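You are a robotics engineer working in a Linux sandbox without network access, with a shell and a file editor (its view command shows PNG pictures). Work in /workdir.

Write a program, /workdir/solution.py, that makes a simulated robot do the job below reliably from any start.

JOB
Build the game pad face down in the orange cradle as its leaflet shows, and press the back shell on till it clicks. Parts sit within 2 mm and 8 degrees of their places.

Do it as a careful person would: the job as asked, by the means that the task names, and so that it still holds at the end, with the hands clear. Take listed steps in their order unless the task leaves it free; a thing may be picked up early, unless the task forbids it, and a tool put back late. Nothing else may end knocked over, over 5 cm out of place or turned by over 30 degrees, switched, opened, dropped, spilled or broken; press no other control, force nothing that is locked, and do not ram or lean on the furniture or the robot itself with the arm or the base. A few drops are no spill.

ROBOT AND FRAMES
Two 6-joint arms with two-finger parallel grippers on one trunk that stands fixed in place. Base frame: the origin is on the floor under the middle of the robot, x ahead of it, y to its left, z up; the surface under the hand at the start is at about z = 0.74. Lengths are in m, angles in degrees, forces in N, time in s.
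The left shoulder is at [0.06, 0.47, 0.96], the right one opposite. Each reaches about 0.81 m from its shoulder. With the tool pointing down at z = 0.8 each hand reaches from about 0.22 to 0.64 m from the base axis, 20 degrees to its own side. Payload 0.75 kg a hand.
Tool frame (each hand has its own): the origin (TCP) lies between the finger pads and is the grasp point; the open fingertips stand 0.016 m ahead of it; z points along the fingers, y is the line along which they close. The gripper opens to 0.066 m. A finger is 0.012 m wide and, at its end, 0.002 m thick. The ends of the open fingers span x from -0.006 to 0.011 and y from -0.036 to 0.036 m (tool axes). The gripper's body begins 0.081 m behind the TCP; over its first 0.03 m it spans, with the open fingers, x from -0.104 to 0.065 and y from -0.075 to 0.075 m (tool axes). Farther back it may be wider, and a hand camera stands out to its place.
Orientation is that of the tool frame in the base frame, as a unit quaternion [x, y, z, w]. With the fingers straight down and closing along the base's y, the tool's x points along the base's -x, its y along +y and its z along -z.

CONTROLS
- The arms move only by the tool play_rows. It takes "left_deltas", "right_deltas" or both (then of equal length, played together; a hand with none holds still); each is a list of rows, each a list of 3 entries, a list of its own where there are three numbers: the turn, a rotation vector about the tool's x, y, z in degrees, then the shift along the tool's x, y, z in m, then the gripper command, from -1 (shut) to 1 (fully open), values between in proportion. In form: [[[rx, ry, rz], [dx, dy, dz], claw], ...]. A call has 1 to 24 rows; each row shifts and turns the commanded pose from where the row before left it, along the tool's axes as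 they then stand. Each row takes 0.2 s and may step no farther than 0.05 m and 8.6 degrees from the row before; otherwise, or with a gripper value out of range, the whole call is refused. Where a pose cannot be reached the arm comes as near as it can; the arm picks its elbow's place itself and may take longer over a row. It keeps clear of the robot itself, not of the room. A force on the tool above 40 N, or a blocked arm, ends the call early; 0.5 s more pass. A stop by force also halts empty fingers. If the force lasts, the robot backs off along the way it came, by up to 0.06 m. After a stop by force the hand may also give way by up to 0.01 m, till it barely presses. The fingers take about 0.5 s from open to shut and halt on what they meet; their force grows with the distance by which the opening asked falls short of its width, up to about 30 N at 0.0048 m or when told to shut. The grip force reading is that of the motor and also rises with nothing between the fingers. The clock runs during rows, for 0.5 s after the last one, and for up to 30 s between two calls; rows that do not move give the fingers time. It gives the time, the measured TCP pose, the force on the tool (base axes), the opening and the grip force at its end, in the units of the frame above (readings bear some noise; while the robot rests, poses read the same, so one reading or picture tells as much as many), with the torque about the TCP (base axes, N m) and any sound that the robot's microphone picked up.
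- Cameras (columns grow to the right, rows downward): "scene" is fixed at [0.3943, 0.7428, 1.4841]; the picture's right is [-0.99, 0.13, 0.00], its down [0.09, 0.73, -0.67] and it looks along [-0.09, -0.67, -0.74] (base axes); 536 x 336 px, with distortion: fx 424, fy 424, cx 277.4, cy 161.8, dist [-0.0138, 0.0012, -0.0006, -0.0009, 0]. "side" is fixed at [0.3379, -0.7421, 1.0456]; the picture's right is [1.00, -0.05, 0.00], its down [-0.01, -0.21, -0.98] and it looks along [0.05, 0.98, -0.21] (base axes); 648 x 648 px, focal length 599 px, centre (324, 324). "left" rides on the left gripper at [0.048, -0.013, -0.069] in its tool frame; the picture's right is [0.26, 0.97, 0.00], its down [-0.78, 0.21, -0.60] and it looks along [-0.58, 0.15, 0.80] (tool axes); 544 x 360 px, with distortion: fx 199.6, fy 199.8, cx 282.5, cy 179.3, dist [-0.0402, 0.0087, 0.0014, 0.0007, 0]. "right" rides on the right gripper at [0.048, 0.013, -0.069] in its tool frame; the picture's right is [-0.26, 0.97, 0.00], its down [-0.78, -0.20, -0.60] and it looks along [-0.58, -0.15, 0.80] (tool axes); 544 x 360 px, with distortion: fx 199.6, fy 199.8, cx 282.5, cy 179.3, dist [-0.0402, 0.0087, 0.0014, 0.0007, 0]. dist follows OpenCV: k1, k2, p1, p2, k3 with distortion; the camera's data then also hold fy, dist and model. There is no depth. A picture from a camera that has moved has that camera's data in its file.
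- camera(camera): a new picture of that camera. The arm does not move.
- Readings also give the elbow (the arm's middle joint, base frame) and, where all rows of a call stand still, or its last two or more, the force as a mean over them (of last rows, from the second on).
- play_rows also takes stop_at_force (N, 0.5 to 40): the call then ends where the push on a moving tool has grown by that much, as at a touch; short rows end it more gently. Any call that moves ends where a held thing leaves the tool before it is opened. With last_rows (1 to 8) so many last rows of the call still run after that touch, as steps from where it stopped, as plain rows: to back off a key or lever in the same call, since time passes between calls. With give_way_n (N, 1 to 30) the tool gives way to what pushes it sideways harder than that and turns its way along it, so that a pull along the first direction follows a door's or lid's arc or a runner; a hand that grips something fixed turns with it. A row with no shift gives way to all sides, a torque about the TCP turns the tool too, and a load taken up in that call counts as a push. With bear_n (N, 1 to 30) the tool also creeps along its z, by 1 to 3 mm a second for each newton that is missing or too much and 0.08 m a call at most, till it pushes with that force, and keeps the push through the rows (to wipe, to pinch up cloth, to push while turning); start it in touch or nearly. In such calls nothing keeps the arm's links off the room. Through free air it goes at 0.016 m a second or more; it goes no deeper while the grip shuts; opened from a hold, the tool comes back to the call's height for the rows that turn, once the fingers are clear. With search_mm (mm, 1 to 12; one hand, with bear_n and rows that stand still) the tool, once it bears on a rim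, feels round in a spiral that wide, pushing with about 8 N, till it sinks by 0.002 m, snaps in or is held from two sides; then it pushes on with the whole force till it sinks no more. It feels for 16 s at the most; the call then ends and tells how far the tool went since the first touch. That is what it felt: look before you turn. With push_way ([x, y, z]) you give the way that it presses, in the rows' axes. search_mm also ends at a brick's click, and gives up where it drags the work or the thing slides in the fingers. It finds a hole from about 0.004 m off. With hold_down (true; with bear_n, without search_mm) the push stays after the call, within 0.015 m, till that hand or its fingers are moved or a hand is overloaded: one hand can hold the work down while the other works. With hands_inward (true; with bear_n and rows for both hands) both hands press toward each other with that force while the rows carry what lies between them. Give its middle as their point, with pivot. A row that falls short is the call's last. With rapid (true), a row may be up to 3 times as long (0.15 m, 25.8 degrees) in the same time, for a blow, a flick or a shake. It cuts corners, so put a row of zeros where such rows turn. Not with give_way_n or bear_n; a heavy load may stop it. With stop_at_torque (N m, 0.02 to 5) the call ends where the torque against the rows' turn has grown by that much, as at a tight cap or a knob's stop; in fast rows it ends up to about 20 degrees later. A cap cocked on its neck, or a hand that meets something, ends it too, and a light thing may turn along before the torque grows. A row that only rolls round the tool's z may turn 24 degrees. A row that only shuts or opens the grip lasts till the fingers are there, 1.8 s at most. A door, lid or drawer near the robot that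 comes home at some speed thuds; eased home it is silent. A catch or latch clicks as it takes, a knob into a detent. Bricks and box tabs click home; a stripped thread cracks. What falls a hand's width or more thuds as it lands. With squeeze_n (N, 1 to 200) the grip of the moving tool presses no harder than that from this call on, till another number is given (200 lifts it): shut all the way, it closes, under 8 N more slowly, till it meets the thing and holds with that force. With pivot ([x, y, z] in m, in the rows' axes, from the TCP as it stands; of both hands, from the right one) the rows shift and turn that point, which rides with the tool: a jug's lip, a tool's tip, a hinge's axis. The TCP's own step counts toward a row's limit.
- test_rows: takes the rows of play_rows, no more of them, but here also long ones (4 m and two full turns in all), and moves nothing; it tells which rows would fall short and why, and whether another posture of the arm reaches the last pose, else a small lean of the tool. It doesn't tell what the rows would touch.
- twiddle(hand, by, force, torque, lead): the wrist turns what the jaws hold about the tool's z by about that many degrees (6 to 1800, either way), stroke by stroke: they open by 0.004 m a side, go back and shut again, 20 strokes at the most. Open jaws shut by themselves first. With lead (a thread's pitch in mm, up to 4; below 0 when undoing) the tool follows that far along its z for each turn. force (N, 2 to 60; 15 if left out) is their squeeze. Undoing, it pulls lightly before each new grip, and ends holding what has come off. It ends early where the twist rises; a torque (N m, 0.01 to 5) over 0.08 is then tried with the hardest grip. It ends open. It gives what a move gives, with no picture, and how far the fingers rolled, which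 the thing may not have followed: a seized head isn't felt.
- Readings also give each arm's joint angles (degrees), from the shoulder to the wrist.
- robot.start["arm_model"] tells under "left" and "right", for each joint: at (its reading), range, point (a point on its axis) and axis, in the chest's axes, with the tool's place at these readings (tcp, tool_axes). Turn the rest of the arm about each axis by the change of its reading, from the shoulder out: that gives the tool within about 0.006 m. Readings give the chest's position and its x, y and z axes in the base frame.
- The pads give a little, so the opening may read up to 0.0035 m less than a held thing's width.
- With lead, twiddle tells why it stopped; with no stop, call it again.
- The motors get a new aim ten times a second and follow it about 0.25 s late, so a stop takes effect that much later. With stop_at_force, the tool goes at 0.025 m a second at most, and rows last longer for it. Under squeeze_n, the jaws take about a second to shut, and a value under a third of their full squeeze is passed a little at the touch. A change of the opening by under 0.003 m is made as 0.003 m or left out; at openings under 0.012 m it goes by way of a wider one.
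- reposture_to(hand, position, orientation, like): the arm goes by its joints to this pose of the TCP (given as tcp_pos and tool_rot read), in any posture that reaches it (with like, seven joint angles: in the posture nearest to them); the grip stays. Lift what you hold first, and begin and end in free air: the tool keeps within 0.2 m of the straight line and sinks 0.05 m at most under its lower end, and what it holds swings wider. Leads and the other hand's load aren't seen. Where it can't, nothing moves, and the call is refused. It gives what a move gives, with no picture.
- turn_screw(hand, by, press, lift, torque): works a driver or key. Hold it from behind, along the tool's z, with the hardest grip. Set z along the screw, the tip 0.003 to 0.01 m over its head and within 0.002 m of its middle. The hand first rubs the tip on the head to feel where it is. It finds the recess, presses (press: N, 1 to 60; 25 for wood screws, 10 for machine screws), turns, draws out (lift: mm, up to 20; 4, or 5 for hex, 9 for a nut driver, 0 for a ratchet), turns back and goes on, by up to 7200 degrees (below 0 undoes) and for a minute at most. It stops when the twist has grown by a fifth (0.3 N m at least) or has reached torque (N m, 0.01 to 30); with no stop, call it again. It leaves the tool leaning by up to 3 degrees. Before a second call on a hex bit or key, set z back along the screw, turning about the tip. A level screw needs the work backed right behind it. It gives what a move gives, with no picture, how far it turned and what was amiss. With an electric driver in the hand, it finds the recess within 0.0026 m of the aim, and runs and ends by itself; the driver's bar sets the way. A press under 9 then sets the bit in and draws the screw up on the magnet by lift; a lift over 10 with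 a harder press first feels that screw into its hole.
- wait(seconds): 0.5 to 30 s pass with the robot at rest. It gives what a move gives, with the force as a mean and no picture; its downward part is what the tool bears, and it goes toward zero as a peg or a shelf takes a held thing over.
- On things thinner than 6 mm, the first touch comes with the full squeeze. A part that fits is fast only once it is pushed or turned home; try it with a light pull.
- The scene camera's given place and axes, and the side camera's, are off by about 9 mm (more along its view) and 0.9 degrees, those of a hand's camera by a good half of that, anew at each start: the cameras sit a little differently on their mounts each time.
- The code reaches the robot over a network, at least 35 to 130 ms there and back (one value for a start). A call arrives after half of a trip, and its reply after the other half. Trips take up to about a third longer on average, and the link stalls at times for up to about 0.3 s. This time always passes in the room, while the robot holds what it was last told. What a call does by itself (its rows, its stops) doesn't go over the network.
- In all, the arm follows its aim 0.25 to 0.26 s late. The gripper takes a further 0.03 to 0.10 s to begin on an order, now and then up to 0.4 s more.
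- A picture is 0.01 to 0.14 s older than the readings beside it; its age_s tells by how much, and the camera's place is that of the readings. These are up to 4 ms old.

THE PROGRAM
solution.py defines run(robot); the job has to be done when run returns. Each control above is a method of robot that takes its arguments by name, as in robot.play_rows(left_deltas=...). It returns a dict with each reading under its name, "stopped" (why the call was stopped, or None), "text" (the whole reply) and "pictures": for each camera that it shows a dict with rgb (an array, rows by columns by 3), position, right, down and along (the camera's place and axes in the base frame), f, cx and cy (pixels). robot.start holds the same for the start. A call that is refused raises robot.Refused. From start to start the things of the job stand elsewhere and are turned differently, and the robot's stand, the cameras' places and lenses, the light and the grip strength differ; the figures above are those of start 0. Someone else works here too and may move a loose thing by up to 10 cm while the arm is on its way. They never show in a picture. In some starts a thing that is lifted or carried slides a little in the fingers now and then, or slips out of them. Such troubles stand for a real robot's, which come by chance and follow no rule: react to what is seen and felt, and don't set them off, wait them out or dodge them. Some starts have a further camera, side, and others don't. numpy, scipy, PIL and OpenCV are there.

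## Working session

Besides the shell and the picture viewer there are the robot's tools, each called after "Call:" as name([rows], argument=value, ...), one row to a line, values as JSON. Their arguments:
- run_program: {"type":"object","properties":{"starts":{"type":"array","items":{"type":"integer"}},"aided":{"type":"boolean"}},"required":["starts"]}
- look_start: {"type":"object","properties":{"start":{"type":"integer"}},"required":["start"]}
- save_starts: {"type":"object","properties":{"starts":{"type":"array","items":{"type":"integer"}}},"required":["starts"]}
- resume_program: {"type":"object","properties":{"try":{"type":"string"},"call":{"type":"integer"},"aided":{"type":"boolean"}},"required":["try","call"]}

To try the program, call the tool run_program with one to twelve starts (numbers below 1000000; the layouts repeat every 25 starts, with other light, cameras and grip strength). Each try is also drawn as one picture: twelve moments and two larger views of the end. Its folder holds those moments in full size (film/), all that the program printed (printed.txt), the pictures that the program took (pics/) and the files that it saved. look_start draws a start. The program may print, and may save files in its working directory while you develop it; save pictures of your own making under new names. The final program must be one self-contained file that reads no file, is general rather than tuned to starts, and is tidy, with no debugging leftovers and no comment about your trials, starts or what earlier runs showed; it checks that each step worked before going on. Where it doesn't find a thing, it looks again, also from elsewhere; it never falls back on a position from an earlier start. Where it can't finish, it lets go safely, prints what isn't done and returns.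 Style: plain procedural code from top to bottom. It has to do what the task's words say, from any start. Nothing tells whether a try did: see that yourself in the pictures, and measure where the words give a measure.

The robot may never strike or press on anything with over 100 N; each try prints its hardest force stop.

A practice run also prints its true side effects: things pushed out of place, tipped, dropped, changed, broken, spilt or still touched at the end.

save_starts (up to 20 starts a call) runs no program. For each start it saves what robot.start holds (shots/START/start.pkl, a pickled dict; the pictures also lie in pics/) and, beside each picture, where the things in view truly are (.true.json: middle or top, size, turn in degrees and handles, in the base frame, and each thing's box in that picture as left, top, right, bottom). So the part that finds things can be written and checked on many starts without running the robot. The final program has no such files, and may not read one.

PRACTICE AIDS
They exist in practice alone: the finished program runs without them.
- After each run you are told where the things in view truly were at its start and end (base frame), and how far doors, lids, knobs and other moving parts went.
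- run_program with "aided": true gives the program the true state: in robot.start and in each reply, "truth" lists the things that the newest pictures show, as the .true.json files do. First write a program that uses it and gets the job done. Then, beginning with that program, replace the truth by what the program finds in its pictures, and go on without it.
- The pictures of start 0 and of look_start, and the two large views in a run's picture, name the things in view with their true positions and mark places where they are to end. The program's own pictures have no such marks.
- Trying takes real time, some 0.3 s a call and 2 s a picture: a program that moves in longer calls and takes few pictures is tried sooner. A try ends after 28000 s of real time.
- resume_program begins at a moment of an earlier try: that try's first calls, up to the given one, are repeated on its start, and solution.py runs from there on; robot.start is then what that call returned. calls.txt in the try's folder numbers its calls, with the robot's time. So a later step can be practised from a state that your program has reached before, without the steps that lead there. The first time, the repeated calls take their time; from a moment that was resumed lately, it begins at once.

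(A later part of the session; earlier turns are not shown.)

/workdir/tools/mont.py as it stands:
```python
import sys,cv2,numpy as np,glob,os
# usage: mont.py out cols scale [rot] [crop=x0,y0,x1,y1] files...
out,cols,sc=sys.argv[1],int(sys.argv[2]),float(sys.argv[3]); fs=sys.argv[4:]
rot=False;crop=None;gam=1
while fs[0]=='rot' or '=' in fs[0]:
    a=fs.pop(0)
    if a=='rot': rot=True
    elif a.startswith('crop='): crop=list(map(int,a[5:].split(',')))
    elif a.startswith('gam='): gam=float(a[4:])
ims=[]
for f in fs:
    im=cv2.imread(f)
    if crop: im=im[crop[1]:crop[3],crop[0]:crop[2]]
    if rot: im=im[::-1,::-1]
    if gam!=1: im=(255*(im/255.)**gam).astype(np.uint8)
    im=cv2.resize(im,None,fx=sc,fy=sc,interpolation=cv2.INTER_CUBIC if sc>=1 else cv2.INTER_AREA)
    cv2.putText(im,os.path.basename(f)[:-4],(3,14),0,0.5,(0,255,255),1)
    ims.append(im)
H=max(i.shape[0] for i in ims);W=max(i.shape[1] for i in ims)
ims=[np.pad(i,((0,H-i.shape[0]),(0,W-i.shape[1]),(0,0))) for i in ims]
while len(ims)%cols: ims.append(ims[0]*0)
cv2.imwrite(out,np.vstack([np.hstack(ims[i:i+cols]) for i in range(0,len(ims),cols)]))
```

Call:
run_program(starts=[702,711,712,713,714,715,716,717,718,719,720,721])

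```text
start 702: the program ran to its end; ended at 619 s after 461 calls; force stops 0; side effects: none; picture: runs/051_start702/film.png
truly, at the start (base frame, m): front shell middle [0.391, 0.059, 0.752], turned -91.0 degrees; direction key middle [0.294, 0.199, 0.747], turned 86.0 degrees; pad button middle [0.283, -0.276, 0.747], turned -124.0 degrees; pad button middle [0.571, -0.028, 0.747], turned 9.0 degrees; pad button middle [0.332, 0.135, 0.747], turned -47.0 degrees; pad button middle [0.547, 0.04, 0.747], turned 56.0 degrees; menu key middle [0.496, 0.182, 0.747], turned -68.0 degrees; menu key middle [0.367, 0.17, 0.747], turned 17.0 degrees; direction contact pad middle [0.278, 0.1, 0.75], turned -80.0 degrees; button contact pad middle [0.261, 0.032, 0.75], turned -102.0 degrees; menu contact pad middle [0.323, 0.041, 0.742], turned -94.0 degrees; pad circuit board middle [0.278, -0.161, 0.753], turned -95.0 degrees; back shell middle [0.362, -0.204, 0.748], turned -85.0 degrees; clock oscillator middle [0.415, -0.375, 0.751], turned -90.0 degrees; pink cloth middle [0.466, 0.383, 0.759], its own corners [[0.438, 0.344, 0.741], [0.393, 0.415, 0.76], [0.396, 0.357, 0.757], [0.597, 0.319, 0.757]], 23% lying open; program chip middle [0.47, -0.375, 0.749], turned -90.0 degrees
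truly, at the end (base frame, m): front shell middle [0.463, -0.065, 0.763], turned -90.0 degrees; direction key middle [0.462, -0.111, 0.755], turned 90.0 degrees; pad button middle [0.473, -0.01, 0.755], turned 150.0 degrees; pad button middle [0.473, -0.031, 0.755], turned 77.0 degrees; pad button middle [0.453, -0.011, 0.755], turned -157.0 degrees; pad button middle [0.452, -0.03, 0.755], turned 13.0 degrees; menu key middle [0.452, -0.075, 0.755], turned -90.0 degrees; menu key middle [0.452, -0.056, 0.755], turned 90.0 degrees; direction contact pad middle [0.463, -0.111, 0.765], turned 90.0 degrees; button contact pad middle [0.462, -0.02, 0.765], turned 90.0 degrees; menu contact pad middle [0.458, -0.065, 0.765], turned -89.0 degrees; pad circuit board middle [0.463, -0.066, 0.772], turned -90.0 degrees; back shell middle [0.463, -0.065, 0.774], turned 90.0 degrees; relay middle [0.415, -0.44, 0.758], turned -90.0 degrees; memory module middle [0.36, -0.535, 0.757], turned -90.0 degrees; clock oscillator middle [0.415, -0.375, 0.751], turned -90.0 degrees
The game pad is built and its back shell has clicked home.

start 711: the program ran to its end; ended at 534 s after 408 calls; force stops 0; side effects: none; picture: runs/051_start711/film.png
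truly, at the start (base frame, m): front shell middle [0.394, 0.083, 0.752], turned -102.0 degrees; direction key middle [0.563, -0.011, 0.747], turned -137.0 degrees; pad button middle [0.583, -0.187, 0.747], turned -128.0 degrees; pad button middle [0.486, -0.212, 0.747], turned 83.0 degrees; pad button middle [0.539, -0.083, 0.747], turned -97.0 degrees; pad button middle [0.615, -0.277, 0.747], turned -32.0 degrees; menu key middle [0.525, -0.18, 0.747], turned -94.0 degrees; menu key middle [0.491, 0.07, 0.747], turned -114.0 degrees; direction contact pad middle [0.287, 0.16, 0.742], turned -76.0 degrees; button contact pad middle [0.249, 0.026, 0.748], turned -80.0 degrees; menu contact pad middle [0.266, -0.049, 0.75], turned -86.0 degrees; pad circuit board middle [0.268, -0.2, 0.753], turned -100.0 degrees; back shell middle [0.367, -0.147, 0.748], turned -82.0 degrees; clock oscillator middle [0.415, -0.375, 0.751], turned -90.0 degrees; program chip middle [0.47, -0.375, 0.749], turned -90.0 degrees; relay middle [0.415, -0.44, 0.758], turned -90.0 degrees
truly, at the end (base frame, m): front shell middle [0.463, -0.065, 0.763], turned -90.0 degrees; direction key middle [0.463, -0.11, 0.755], turned 180.0 degrees; pad button middle [0.473, -0.011, 0.755], turned -27.0 degrees; pad button middle [0.473, -0.03, 0.755], turned -162.0 degrees; pad button middle [0.452, -0.011, 0.755], turned -96.0 degrees; pad button middle [0.453, -0.03, 0.755], turned -14.0 degrees; menu key middle [0.452, -0.056, 0.755], turned -90.0 degrees; menu key middle [0.451, -0.075, 0.755], turned -91.0 degrees; direction contact pad middle [0.463, -0.11, 0.765], turned 90.0 degrees; button contact pad middle [0.462, -0.02, 0.765], turned 90.0 degrees; menu contact pad middle [0.458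, -0.066, 0.765], turned -90.0 degrees; pad circuit board middle [0.463, -0.065, 0.772], turned -90.0 degrees; back shell middle [0.463, -0.065, 0.774], turned 90.0 degrees; relay middle [0.415, -0.44, 0.758], turned -90.0 degrees; memory module middle [0.36, -0.535, 0.757], turned -90.0 degrees; clock oscillator middle [0.415, -0.375, 0.751], turned -90.0 degrees
The game pad is built and its back shell has clicked home.

start 712: the program ran to its end; ended at 596 s after 437 calls; force stops 0; side effects: none; picture: runs/051_start712/film.png
truly, at the start (base frame, m): front shell middle [0.461, 0.302, 0.752], turned 92.0 degrees; direction key middle [0.541, -0.029, 0.747], turned -41.0 degrees; pad button middle [0.506, -0.112, 0.747], turned 167.0 degrees; pad button middle [0.354, 0.097, 0.747], turned 46.0 degrees; pad button middle [0.377, 0.048, 0.747], turned 2.0 degrees; pad button middle [0.274, -0.178, 0.747], turned 129.0 degrees; menu key middle [0.533, 0.127, 0.747], turned -149.0 degrees; menu key middle [0.441, -0.159, 0.747], turned -54.0 degrees; direction contact pad middle [0.383, 0.254, 0.742], turned -92.0 degrees; button contact pad middle [0.365, 0.176, 0.742], turned -54.0 degrees; menu contact pad middle [0.231, 0.035, 0.742], turned -91.0 degrees; pad circuit board middle [0.298, -0.056, 0.751], turned -92.0 degrees; back shell middle [0.37, -0.068, 0.748], turned -88.0 degrees; pink cloth middle [0.466, 0.483, 0.759], its own corners [[0.438, 0.445, 0.741], [0.393, 0.515, 0.76], [0.396, 0.458, 0.757], [0.597, 0.42, 0.757]], 23% lying open; clock oscillator middle [0.415, -0.275, 0.751], turned -90.0 degrees; program chip middle [0.47, -0.275, 0.749], turned -90.0 degrees
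truly, at the end (base frame, m): front shell middle [0.463, 0.035, 0.763], turned -90.0 degrees; direction key middle [0.463, -0.01, 0.755], turned -90.0 degrees; pad button middle [0.473, 0.09, 0.755], turned 58.0 degrees; pad button middle [0.473, 0.071, 0.755], turned 2.0 degrees; pad button middle [0.452, 0.09, 0.755], turned -11.0 degrees; pad button middle [0.453, 0.07, 0.755], turned -96.0 degrees; menu key middle [0.452, 0.026, 0.755], turned -90.0 degrees; menu key middle [0.452, 0.045, 0.755], turned 90.0 degrees; direction contact pad middle [0.463, -0.01, 0.765], turned 90.0 degrees; button contact pad middle [0.463, 0.08, 0.765], turned 90.0 degrees; menu contact pad middle [0.458, 0.035, 0.765], turned -91.0 degrees; pad circuit board middle [0.463, 0.035, 0.772], turned -90.0 degrees; back shell middle [0.463, 0.035, 0.774], turned -90.0 degrees; memory module middle [0.36, -0.435, 0.757], turned -90.0 degrees; memory module middle [0.415, -0.435, 0.757], turned -90.0 degrees; relay middle [0.415, -0.34, 0.758], turned -90.0 degrees
The game pad is built and its back shell has clicked home.

start 713: the program ran to its end; ended at 504 s after 395 calls; force stops 0; side effects: none; picture: runs/051_start713/film.png
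truly, at the start (base frame, m): front shell middle [0.355, 0.13, 0.752], turned -79.0 degrees; direction key middle [0.358, 0.373, 0.747], turned -156.0 degrees; pad button middle [0.551, -0.134, 0.747], turned 45.0 degrees; pad button middle [0.54, 0.06, 0.747], turned -138.0 degrees; pad button middle [0.485, 0.223, 0.747], turned -123.0 degrees; pad button middle [0.483, -0.112, 0.747], turned 178.0 degrees; menu key middle [0.426, 0.156, 0.747], turned 35.0 degrees; menu key middle [0.48, 0.278, 0.747], turned 13.0 degrees; direction contact pad middle [0.358, 0.314, 0.742], turned -87.0 degrees; button contact pad middle [0.249, 0.161, 0.742], turned -90.0 degrees; menu contact pad middle [0.272, 0.038, 0.748], turned -80.0 degrees; pad circuit board middle [0.267, -0.093, 0.753], turned -85.0 degrees; back shell middle [0.374, -0.083, 0.748], turned -85.0 degrees; clock oscillator middle [0.415, -0.275, 0.751], turned -90.0 degrees; pink cloth middle [0.466, 0.483, 0.759], its own corners [[0.438, 0.444, 0.741], [0.393, 0.515, 0.76], [0.396, 0.457, 0.757], [0.597, 0.419, 0.757]], 23% lying open; program chip middle [0.47, -0.275, 0.749], turned -90.0 degrees
truly, at the end (base frame, m): front shell middle [0.463, 0.035, 0.763], turned -90.0 degrees; direction key middle [0.463, -0.009, 0.755], turned 90.0 degrees; pad button middle [0.473, 0.09, 0.755], turned 149.0 degrees; pad button middle [0.472, 0.071, 0.755], turned 180.0 degrees; pad button middle [0.452, 0.09, 0.755], turned -142.0 degrees; pad button middle [0.452, 0.071, 0.755], turned -132.0 degrees; menu key middle [0.451, 0.045, 0.755], turned -90.0 degrees; menu key middle [0.451, 0.026, 0.755], turned -90.0 degrees; direction contact pad middle [0.463, -0.009, 0.765], turned 90.0 degrees;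 button contact pad middle [0.462, 0.08, 0.765], turned -90.0 degrees; menu contact pad middle [0.458, 0.035, 0.765], turned -90.0 degrees; pad circuit board middle [0.463, 0.035, 0.772], turned -90.0 degrees; back shell middle [0.463, 0.035, 0.774], turned -90.0 degrees; memory module middle [0.36, -0.435, 0.757], turned -90.0 degrees; memory module middle [0.415, -0.435, 0.757], turned -90.0 degrees; relay middle [0.415, -0.34, 0.758], turned -90.0 degrees
The game pad is built and its back shell has clicked home.

start 714: the program ran to its end; ended at 726 s after 521 calls; force stops 0; side effects: none; picture: runs/051_start714/film.png
truly, at the start (base frame, m): front shell middle [0.353, 0.037, 0.752], turned -94.0 degrees; direction key middle [0.367, 0.205, 0.747], turned -52.0 degrees; pad button middle [0.465, -0.236, 0.747], turned -170.0 degrees; pad button middle [0.551, 0.041, 0.747], turned 2.0 degrees; pad button middle [0.531, -0.226, 0.747], turned 50.0 degrees; pad button middle [0.515, -0.266, 0.747], turned -106.0 degrees; menu key middle [0.54, 0.243, 0.747], turned -14.0 degrees; menu key middle [0.223, -0.057, 0.747], turned -116.0 degrees; direction contact pad middle [0.26, 0.121, 0.748], turned -90.0 degrees; button contact pad middle [0.272, 0.045, 0.748], turned -87.0 degrees; menu contact pad middle [0.254, -0.011, 0.742], turned -88.0 degrees; pad circuit board middle [0.273, -0.18, 0.753], turned -90.0 degrees; back shell middle [0.352, -0.189, 0.748], turned -96.0 degrees; pink cloth middle [0.466, 0.383, 0.759], its own corners [[0.438, 0.344, 0.741], [0.393, 0.415, 0.76], [0.396, 0.357, 0.757], [0.597, 0.319, 0.757]], 23% lying open; leaflet middle [0.729, 0.018, 0.873], turned -99.0 degrees; clock oscillator middle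 [0.415, -0.375, 0.751], turned -90.0 degrees
truly, at the end (base frame, m): front shell middle [0.463, -0.065, 0.763], turned -90.0 degrees; direction key middle [0.462, -0.11, 0.755], turned -90.0 degrees; pad button middle [0.473, -0.01, 0.755], turned 84.0 degrees; pad button middle [0.473, -0.03, 0.755], turned -7.0 degrees; pad button middle [0.453, -0.011, 0.755], turned -27.0 degrees; pad button middle [0.452, -0.03, 0.755], turned 23.0 degrees; menu key middle [0.451, -0.056, 0.755], turned -90.0 degrees; menu key middle [0.451, -0.075, 0.755], turned 90.0 degrees; direction contact pad middle [0.462, -0.11, 0.765], turned -90.0 degrees; button contact pad middle [0.463, -0.02, 0.765], turned 90.0 degrees; menu contact pad middle [0.458, -0.065, 0.765], turned -90.0 degrees; pad circuit board middle [0.462, -0.065, 0.772], turned -90.0 degrees; back shell middle [0.463, -0.065, 0.774], turned 90.0 degrees; relay middle [0.415, -0.44, 0.758], turned -90.0 degrees; memory module middle [0.36, -0.535, 0.757], turned -90.0 degrees; clock oscillator middle [0.415, -0.375, 0.751], turned -90.0 degrees
The game pad is built and its back shell has clicked home.

start 715: the program ran to its end; ended at 680 s after 463 calls; force stops 0; side effects: none; picture: runs/051_start715/film.png
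truly, at the start (base frame, m): front shell middle [0.391, 0.276, 0.752], turned 160.0 degrees; direction key middle [0.638, 0.055, 0.747], turned 26.0 degrees; pad button middle [0.662, -0.095, 0.747], turned -105.0 degrees; pad button middle [0.625, -0.123, 0.747], turned -149.0 degrees; pad button middle [0.657, -0.18, 0.747], turned 29.0 degrees; pad button middle [0.436, -0.212, 0.747], turned -136.0 degrees; menu key middle [0.491, 0.149, 0.747], turned -105.0 degrees; menu key middle [0.468, 0.187, 0.747], turned -153.0 degrees; direction contact pad middle [0.425, 0.133, 0.742], turned -67.0 degrees; button contact pad middle [0.411, 0.059, 0.742], turned -69.0 degrees; menu contact pad middle [0.321, 0.01, 0.75], turned -126.0 degrees; pad circuit board middle [0.313, -0.117, 0.753], turned -86.0 degrees; back shell middle [0.405, -0.069, 0.748], turned -94.0 degrees; pink cloth middle [0.516, 0.433, 0.759], its own corners [[0.488, 0.394, 0.741], [0.443, 0.465, 0.76], [0.446, 0.407, 0.757], [0.647, 0.369, 0.757]], 23% lying open; clock oscillator middle [0.465, -0.325, 0.751], turned -90.0 degrees; contact cleaner can middle [0.333, 0.665, 0.792], turned -90.0 degrees
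truly, at the end (base frame, m): front shell middle [0.513, -0.015, 0.763], turned -90.0 degrees; direction key middle [0.513, -0.06, 0.755], turned -180.0 degrees; pad button middle [0.523, 0.039, 0.755], turned -62.0 degrees; pad button middle [0.523, 0.02, 0.755], turned -132.0 degrees; pad button middle [0.503, 0.04, 0.755], turned 38.0 degrees; pad button middle [0.503, 0.02, 0.755], turned 0.0 degrees; menu key middle [0.501, -0.006, 0.755], turned -90.0 degrees; menu key middle [0.501, -0.025, 0.755], turned -90.0 degrees; direction contact pad middle [0.513, -0.061, 0.765], turned 91.0 degrees; button contact pad middle [0.513, 0.029, 0.765], turned -90.0 degrees; menu contact pad middle [0.508, -0.015, 0.765], turned -90.0 degrees; pad circuit board middle [0.513, -0.015, 0.772], turned -90.0 degrees; back shell middle [0.513, -0.015, 0.774], turned -90.0 degrees; memory module middle [0.41, -0.485, 0.757], turned -90.0 degrees; relay middle [0.465, -0.39, 0.758], turned -90.0 degrees; clock oscillator middle [0.465, -0.325, 0.751], turned -90.0 degrees
The game pad is built and its back shell has clicked home.

start 716: the program ran to its end; ended at 534 s after 408 calls; force stops 0; side effects: none; picture: runs/051_start716/film.png
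truly, at the start (base frame, m): front shell middle [0.417, 0.173, 0.752], turned 143.0 degrees; direction key middle [0.617, -0.079, 0.747], turned -121.0 degrees; pad button middle [0.592, -0.246, 0.747], turned 166.0 degrees; pad button middle [0.619, -0.162, 0.747], turned -44.0 degrees; pad button middle [0.284, -0.094, 0.747], turned -12.0 degrees; pad button middle [0.446, -0.299, 0.747], turned -87.0 degrees; menu key middle [0.427, -0.075, 0.747], turned -25.0 degrees; menu key middle [0.515, -0.243, 0.747], turned 105.0 degrees; direction contact pad middle [0.411, 0.026, 0.742], turned -101.0 degrees; button contact pad middle [0.331, -0.026, 0.75], turned -95.0 degrees; menu contact pad middle [0.323, -0.095, 0.75], turned -90.0 degrees; pad circuit board middle [0.317, -0.265, 0.753], turned -88.0 degrees; back shell middle [0.393, -0.209, 0.748], turned -90.0 degrees; clock oscillator middle [0.465, -0.425, 0.751], turned -90.0 degrees; program chip middle [0.52, -0.425, 0.749], turned -90.0 degrees; pink cloth middle [0.516, 0.333, 0.759], its own corners [[0.488, 0.295, 0.741], [0.443, 0.365, 0.76], [0.446, 0.308, 0.757], [0.647, 0.27, 0.757]], 23% lying open
truly, at the end (base frame, m): front shell middle [0.513, -0.115, 0.763], turned -90.0 degrees; direction key middle [0.512, -0.16, 0.755], turned 180.0 degrees; pad button middle [0.522, -0.06, 0.755], turned -154.0 degrees; pad button middle [0.522, -0.08, 0.755], turned -23.0 degrees; pad button middle [0.502, -0.06, 0.755], turned -159.0 degrees; pad button middle [0.502, -0.08, 0.755], turned 16.0 degrees; menu key middle [0.502, -0.106, 0.755], turned -90.0 degrees; menu key middle [0.502, -0.125, 0.755], turned 90.0 degrees; direction contact pad middle [0.513, -0.16, 0.765], turned -90.0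 degrees; button contact pad middle [0.512, -0.07, 0.765], turned 90.0 degrees; menu contact pad middle [0.507, -0.115, 0.765], turned -90.0 degrees; pad circuit board middle [0.512, -0.115, 0.772], turned -90.0 degrees; back shell middle [0.513, -0.115, 0.774], turned 90.0 degrees; contact cleaner can middle [0.333, 0.565, 0.792], turned -90.0 degrees; clock oscillator middle [0.465, -0.425, 0.751], turned -90.0 degrees; relay middle [0.465, -0.49, 0.758], turned -90.0 degrees
The front shell has slipped out of the fingers.
The game pad is built and its back shell has clicked home.

start 717: the program ran to its end; ended at 652 s after 475 calls; force stops 0; side effects: none; picture: runs/051_start717/film.png
truly, at the start (base frame, m): front shell middle [0.345, 0.008, 0.752], turned 88.0 degrees; direction key middle [0.415, 0.051, 0.747], turned -64.0 degrees; pad button middle [0.554, 0.041, 0.747], turned 30.0 degrees; pad button middle [0.555, 0.004, 0.747], turned 176.0 degrees; pad button middle [0.261, -0.288, 0.747], turned 32.0 degrees; pad button middle [0.57, -0.041, 0.747], turned -125.0 degrees; menu key middle [0.47, 0.153, 0.747], turned 139.0 degrees; menu key middle [0.414, -0.083, 0.747], turned -144.0 degrees; direction contact pad middle [0.363, 0.147, 0.742], turned -88.0 degrees; button contact pad middle [0.271, 0.01, 0.749], turned -90.0 degrees; menu contact pad middle [0.35, -0.128, 0.742], turned -106.0 degrees; pad circuit board middle [0.26, -0.181, 0.753], turned -89.0 degrees; back shell middle [0.406, -0.232, 0.748], turned -150.0 degrees; clock oscillator middle [0.415, -0.375, 0.751], turned -90.0 degrees; program chip middle [0.47, -0.375, 0.749], turned -90.0 degrees; relay middle [0.415, -0.44, 0.758], turned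 -90.0 degrees
truly, at the end (base frame, m): front shell middle [0.463, -0.065, 0.763], turned -90.0 degrees; direction key middle [0.462, -0.111, 0.755], turned 0.0 degrees; pad button middle [0.472, -0.01, 0.755], turned 5.0 degrees; pad button middle [0.472, -0.031, 0.755], turned -149.0 degrees; pad button middle [0.452, -0.01, 0.755], turned -141.0 degrees; pad button middle [0.452, -0.031, 0.755], turned -98.0 degrees; menu key middle [0.451, -0.075, 0.755], turned 91.0 degrees; menu key middle [0.451, -0.056, 0.755], turned -89.0 degrees; direction contact pad middle [0.462, -0.111, 0.765], turned -90.0 degrees; button contact pad middle [0.462, -0.021, 0.765], turned 90.0 degrees; menu contact pad middle [0.457, -0.066, 0.765], turned -90.0 degrees; pad circuit board middle [0.462, -0.066, 0.772], turned -90.0 degrees; back shell middle [0.463, -0.065, 0.774], turned 90.0 degrees; relay middle [0.415, -0.44, 0.758], turned -90.0 degrees; memory module middle [0.36, -0.535, 0.757], turned -90.0 degrees; clock oscillator middle [0.415, -0.375, 0.751], turned -90.0 degrees
The game pad is built and its back shell has clicked home.

start 718: the program ran to its end; ended at 618 s after 426 calls; force stops 0; side effects: none; picture: runs/051_start718/film.png
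truly, at the start (base frame, m): front shell middle [0.46, 0.216, 0.752], turned -118.0 degrees; direction key middle [0.583, 0.049, 0.747], turned -19.0 degrees; pad button middle [0.292, 0.0, 0.747], turned -74.0 degrees; pad button middle [0.609, -0.053, 0.747], turned 176.0 degrees; pad button middle [0.463, -0.205, 0.747], turned 166.0 degrees; pad button middle [0.497, -0.177, 0.747], turned 17.0 degrees; menu key middle [0.577, 0.161, 0.747], turned 21.0 degrees; menu key middle [0.52, -0.138, 0.747], turned -74.0 degrees; direction contact pad middle [0.321, 0.145, 0.742], turned -115.0 degrees; button contact pad middle [0.339, 0.061, 0.742], turned -73.0 degrees; menu contact pad middle [0.25, 0.087, 0.747], turned -110.0 degrees; pad circuit board middle [0.279, -0.114, 0.753], turned -101.0 degrees; back shell middle [0.375, -0.11, 0.748], turned -81.0 degrees; clock oscillator middle [0.415, -0.325, 0.751], turned -90.0 degrees; program chip middle [0.47, -0.325, 0.749], turned -90.0 degrees; pink cloth middle [0.466, 0.433, 0.759], its own corners [[0.438, 0.395, 0.741], [0.393, 0.465, 0.76], [0.396, 0.408, 0.757], [0.597, 0.37, 0.757]], 23% lying open
truly, at the end (base frame, m): front shell middle [0.463, -0.015, 0.763], turned -90.0 degrees; direction key middle [0.462, -0.06, 0.755], turned 0.0 degrees; pad button middle [0.473, 0.04, 0.755], turned 42.0 degrees; pad button middle [0.473, 0.02, 0.755], turned -151.0 degrees; pad button middle [0.452, 0.039, 0.755], turned -103.0 degrees; pad button middle [0.453, 0.02, 0.755], turned -74.0 degrees; menu key middle [0.451, -0.025, 0.755], turned -90.0 degrees; menu key middle [0.452, -0.006, 0.755], turned -90.0 degrees; direction contact pad middle [0.463, -0.06, 0.765], turned 90.0 degrees; button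 contact pad middle [0.463, 0.03, 0.765], turned 90.0 degrees; menu contact pad middle [0.458, -0.015, 0.765], turned -90.0 degrees; pad circuit board middle [0.462, -0.015, 0.772], turned -90.0 degrees; back shell middle [0.463, -0.015, 0.774], turned 90.0 degrees; memory module middle [0.36, -0.485, 0.757], turned -90.0 degrees; relay middle [0.415, -0.39, 0.758], turned -90.0 degrees; memory module middle [0.415, -0.485, 0.757], turned -90.0 degrees
The game pad is built and its back shell has clicked home.

start 719: the program ran to its end; ended at 540 s after 414 calls; force stops 0; side effects: none; picture: runs/051_start719/film.png
truly, at the start (base frame, m): front shell middle [0.444, 0.005, 0.752], turned 45.0 degrees; direction key middle [0.54, 0.189, 0.747], turned -56.0 degrees; pad button middle [0.613, -0.128, 0.747], turned 52.0 degrees; pad button middle [0.53, -0.306, 0.747], turned 89.0 degrees; pad button middle [0.416, -0.142, 0.747], turned 2.0 degrees; pad button middle [0.487, -0.268, 0.747], turned -3.0 degrees; menu key middle [0.297, -0.008, 0.747], turned -2.0 degrees; menu key middle [0.582, -0.212, 0.747], turned 69.0 degrees; direction contact pad middle [0.375, 0.141, 0.742], turned -78.0 degrees; button contact pad middle [0.305, 0.034, 0.749], turned -94.0 degrees; menu contact pad middle [0.366, -0.111, 0.742], turned -96.0 degrees; pad circuit board middle [0.302, -0.21, 0.752], turned -94.0 degrees; back shell middle [0.406, -0.253, 0.748], turned -95.0 degrees; clock oscillator middle [0.465, -0.425, 0.751], turned -90.0 degrees; program chip middle [0.52, -0.425, 0.749], turned -90.0 degrees; relay middle [0.465, -0.49, 0.758], turned -90.0 degrees
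truly, at the end (base frame, m): front shell middle [0.513, -0.115, 0.763], turned -90.0 degrees; direction key middle [0.512, -0.161, 0.755], turned -90.0 degrees; pad button middle [0.523, -0.06, 0.755], turned 105.0 degrees; pad button middle [0.523, -0.081, 0.755], turned -150.0 degrees; pad button middle [0.502, -0.061, 0.755], turned -19.0 degrees; pad button middle [0.502, -0.081, 0.755], turned -112.0 degrees; menu key middle [0.501, -0.125, 0.755], turned 90.0 degrees; menu key middle [0.501, -0.106, 0.755], turned 90.0 degrees; direction contact pad middle [0.512, -0.161, 0.765], turned -90.0 degrees; button contact pad middle [0.513, -0.071, 0.765], turned 90.0 degrees; menu contact pad middle [0.507, -0.116, 0.765], turned -90.0 degrees; pad circuit board middle [0.512, -0.115, 0.772], turned -90.0 degrees; back shell middle [0.513, -0.115, 0.774], turned 90.0 degrees; contact cleaner can middle [0.333, 0.565, 0.792], turned -90.0 degrees; clock oscillator middle [0.465, -0.425, 0.751], turned -90.0 degrees; relay middle [0.465, -0.49, 0.758], turned -90.0 degrees
The game pad is built and its back shell has clicked home.

start 720: the program ran to its end; ended at 635 s after 461 calls; force stops 0; side effects: none; picture: runs/051_start720/film.png
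truly, at the start (base frame, m): front shell middle [0.405, 0.075, 0.752], turned -82.0 degrees; direction key middle [0.609, -0.013, 0.747], turned 116.0 degrees; pad button middle [0.36, -0.17, 0.747], turned 151.0 degrees; pad button middle [0.588, -0.166, 0.747], turned -76.0 degrees; pad button middle [0.59, 0.146, 0.747], turned 145.0 degrees; pad button middle [0.561, -0.215, 0.747], turned -72.0 degrees; menu key middle [0.61, 0.186, 0.747], turned -107.0 degrees; menu key middle [0.427, 0.274, 0.747], turned -78.0 degrees; direction contact pad middle [0.401, 0.22, 0.742], turned -65.0 degrees; button contact pad middle [0.299, 0.077, 0.748], turned -93.0 degrees; menu contact pad middle [0.33, 0.019, 0.749], turned -99.0 degrees; pad circuit board middle [0.298, -0.14, 0.751], turned -98.0 degrees; back shell middle [0.413, -0.12, 0.748], turned -90.0 degrees; clock oscillator middle [0.465, -0.325, 0.751], turned -90.0 degrees; program chip middle [0.52, -0.325, 0.749], turned -90.0 degrees; relay middle [0.465, -0.39, 0.758], turned -90.0 degrees
truly, at the end (base frame, m): front shell middle [0.513, -0.015, 0.763], turned -90.0 degrees; direction key middle [0.513, -0.061, 0.755], turned -90.0 degrees; pad button middle [0.523, 0.039, 0.755], turned -62.0 degrees; pad button middle [0.522, 0.02, 0.755], turned -30.0 degrees; pad button middle [0.503, 0.039, 0.755], turned 118.0 degrees; pad button middle [0.503, 0.02, 0.755], turned 6.0 degrees; menu key middle [0.502, -0.025, 0.755], turned 90.0 degrees; menu key middle [0.501, -0.006, 0.755], turned 90.0 degrees; direction contact pad middle [0.513, -0.061, 0.765], turned -90.0 degrees; button contact pad middle [0.513, 0.03, 0.765], turned 90.0 degrees; menu contact pad middle [0.507, -0.015, 0.765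], turned -89.0 degrees; pad circuit board middle [0.513, -0.016, 0.772], turned -90.0 degrees; back shell middle [0.513, -0.015, 0.774], turned -90.0 degrees; memory module middle [0.41, -0.485, 0.757], turned -90.0 degrees; relay middle [0.465, -0.39, 0.758], turned -90.0 degrees; memory module middle [0.465, -0.485, 0.757], turned -90.0 degrees
The game pad is built and its back shell has clicked home.

start 721: the program ran to its end; ended at 520 s after 411 calls; force stops 0; side effects: none; picture: runs/051_start721/film.png
truly, at the start (base frame, m): front shell middle [0.486, 0.17, 0.752], turned -78.0 degrees; direction key middle [0.428, 0.013, 0.747], turned -172.0 degrees; pad button middle [0.602, -0.042, 0.747], turned -136.0 degrees; pad button middle [0.277, -0.065, 0.747], turned 64.0 degrees; pad button middle [0.633, -0.091, 0.747], turned 153.0 degrees; pad button middle [0.277, -0.147, 0.747], turned -44.0 degrees; menu key middle [0.407, -0.048, 0.747], turned -76.0 degrees; menu key middle [0.622, -0.128, 0.747], turned -49.0 degrees; direction contact pad middle [0.36, 0.152, 0.742], turned -68.0 degrees; button contact pad middle [0.33, 0.034, 0.75], turned -127.0 degrees; menu contact pad middle [0.332, -0.044, 0.75], turned -106.0 degrees; pad circuit board middle [0.323, -0.18, 0.753], turned -90.0 degrees; back shell middle [0.423, -0.174, 0.748], turned -68.0 degrees; pink cloth middle [0.516, 0.383, 0.759], its own corners [[0.488, 0.344, 0.741], [0.443, 0.415, 0.76], [0.446, 0.357, 0.757], [0.647, 0.319, 0.757]], 23% lying open; clock oscillator middle [0.465, -0.375, 0.751], turned -90.0 degrees; program chip middle [0.52, -0.375, 0.749], turned -90.0 degrees
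truly, at the end (base frame, m): front shell middle [0.513, -0.065, 0.763], turned -90.0 degrees; direction key middle [0.513, -0.111, 0.755], turned -180.0 degrees; pad button middle [0.523, -0.011, 0.755], turned -95.0 degrees; pad button middle [0.523, -0.031, 0.755], turned -156.0 degrees; pad button middle [0.503, -0.011, 0.755], turned -165.0 degrees; pad button middle [0.503, -0.031, 0.755], turned -117.0 degrees; menu key middle [0.501, -0.075, 0.755], turned -90.0 degrees; menu key middle [0.502, -0.056, 0.755], turned -90.0 degrees; direction contact pad middle [0.513, -0.11, 0.765], turned 90.0 degrees; button contact pad middle [0.512, -0.02, 0.765], turned 90.0 degrees; menu contact pad middle [0.508, -0.065, 0.765], turned -90.0 degrees; pad circuit board middle [0.512, -0.066, 0.772], turned -90.0 degrees; back shell middle [0.513, -0.065, 0.774], turned -90.0 degrees; memory module middle [0.41, -0.535, 0.757], turned -90.0 degrees; relay middle [0.465, -0.44, 0.758], turned -90.0 degrees; clock oscillator middle [0.465, -0.375, 0.751], turned -90.0 degrees
The game pad is built and its back shell has clicked home.
```

```bash
cd /workdir; cd runs/048_start707/pics && ls *.png | wc -l && python /workdir/tools/mont.py /tmp/m.png 5 0.55 $(ls *.png | sed -n '66,95p' | awk 'NR%2==0')
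```

```text
118
```

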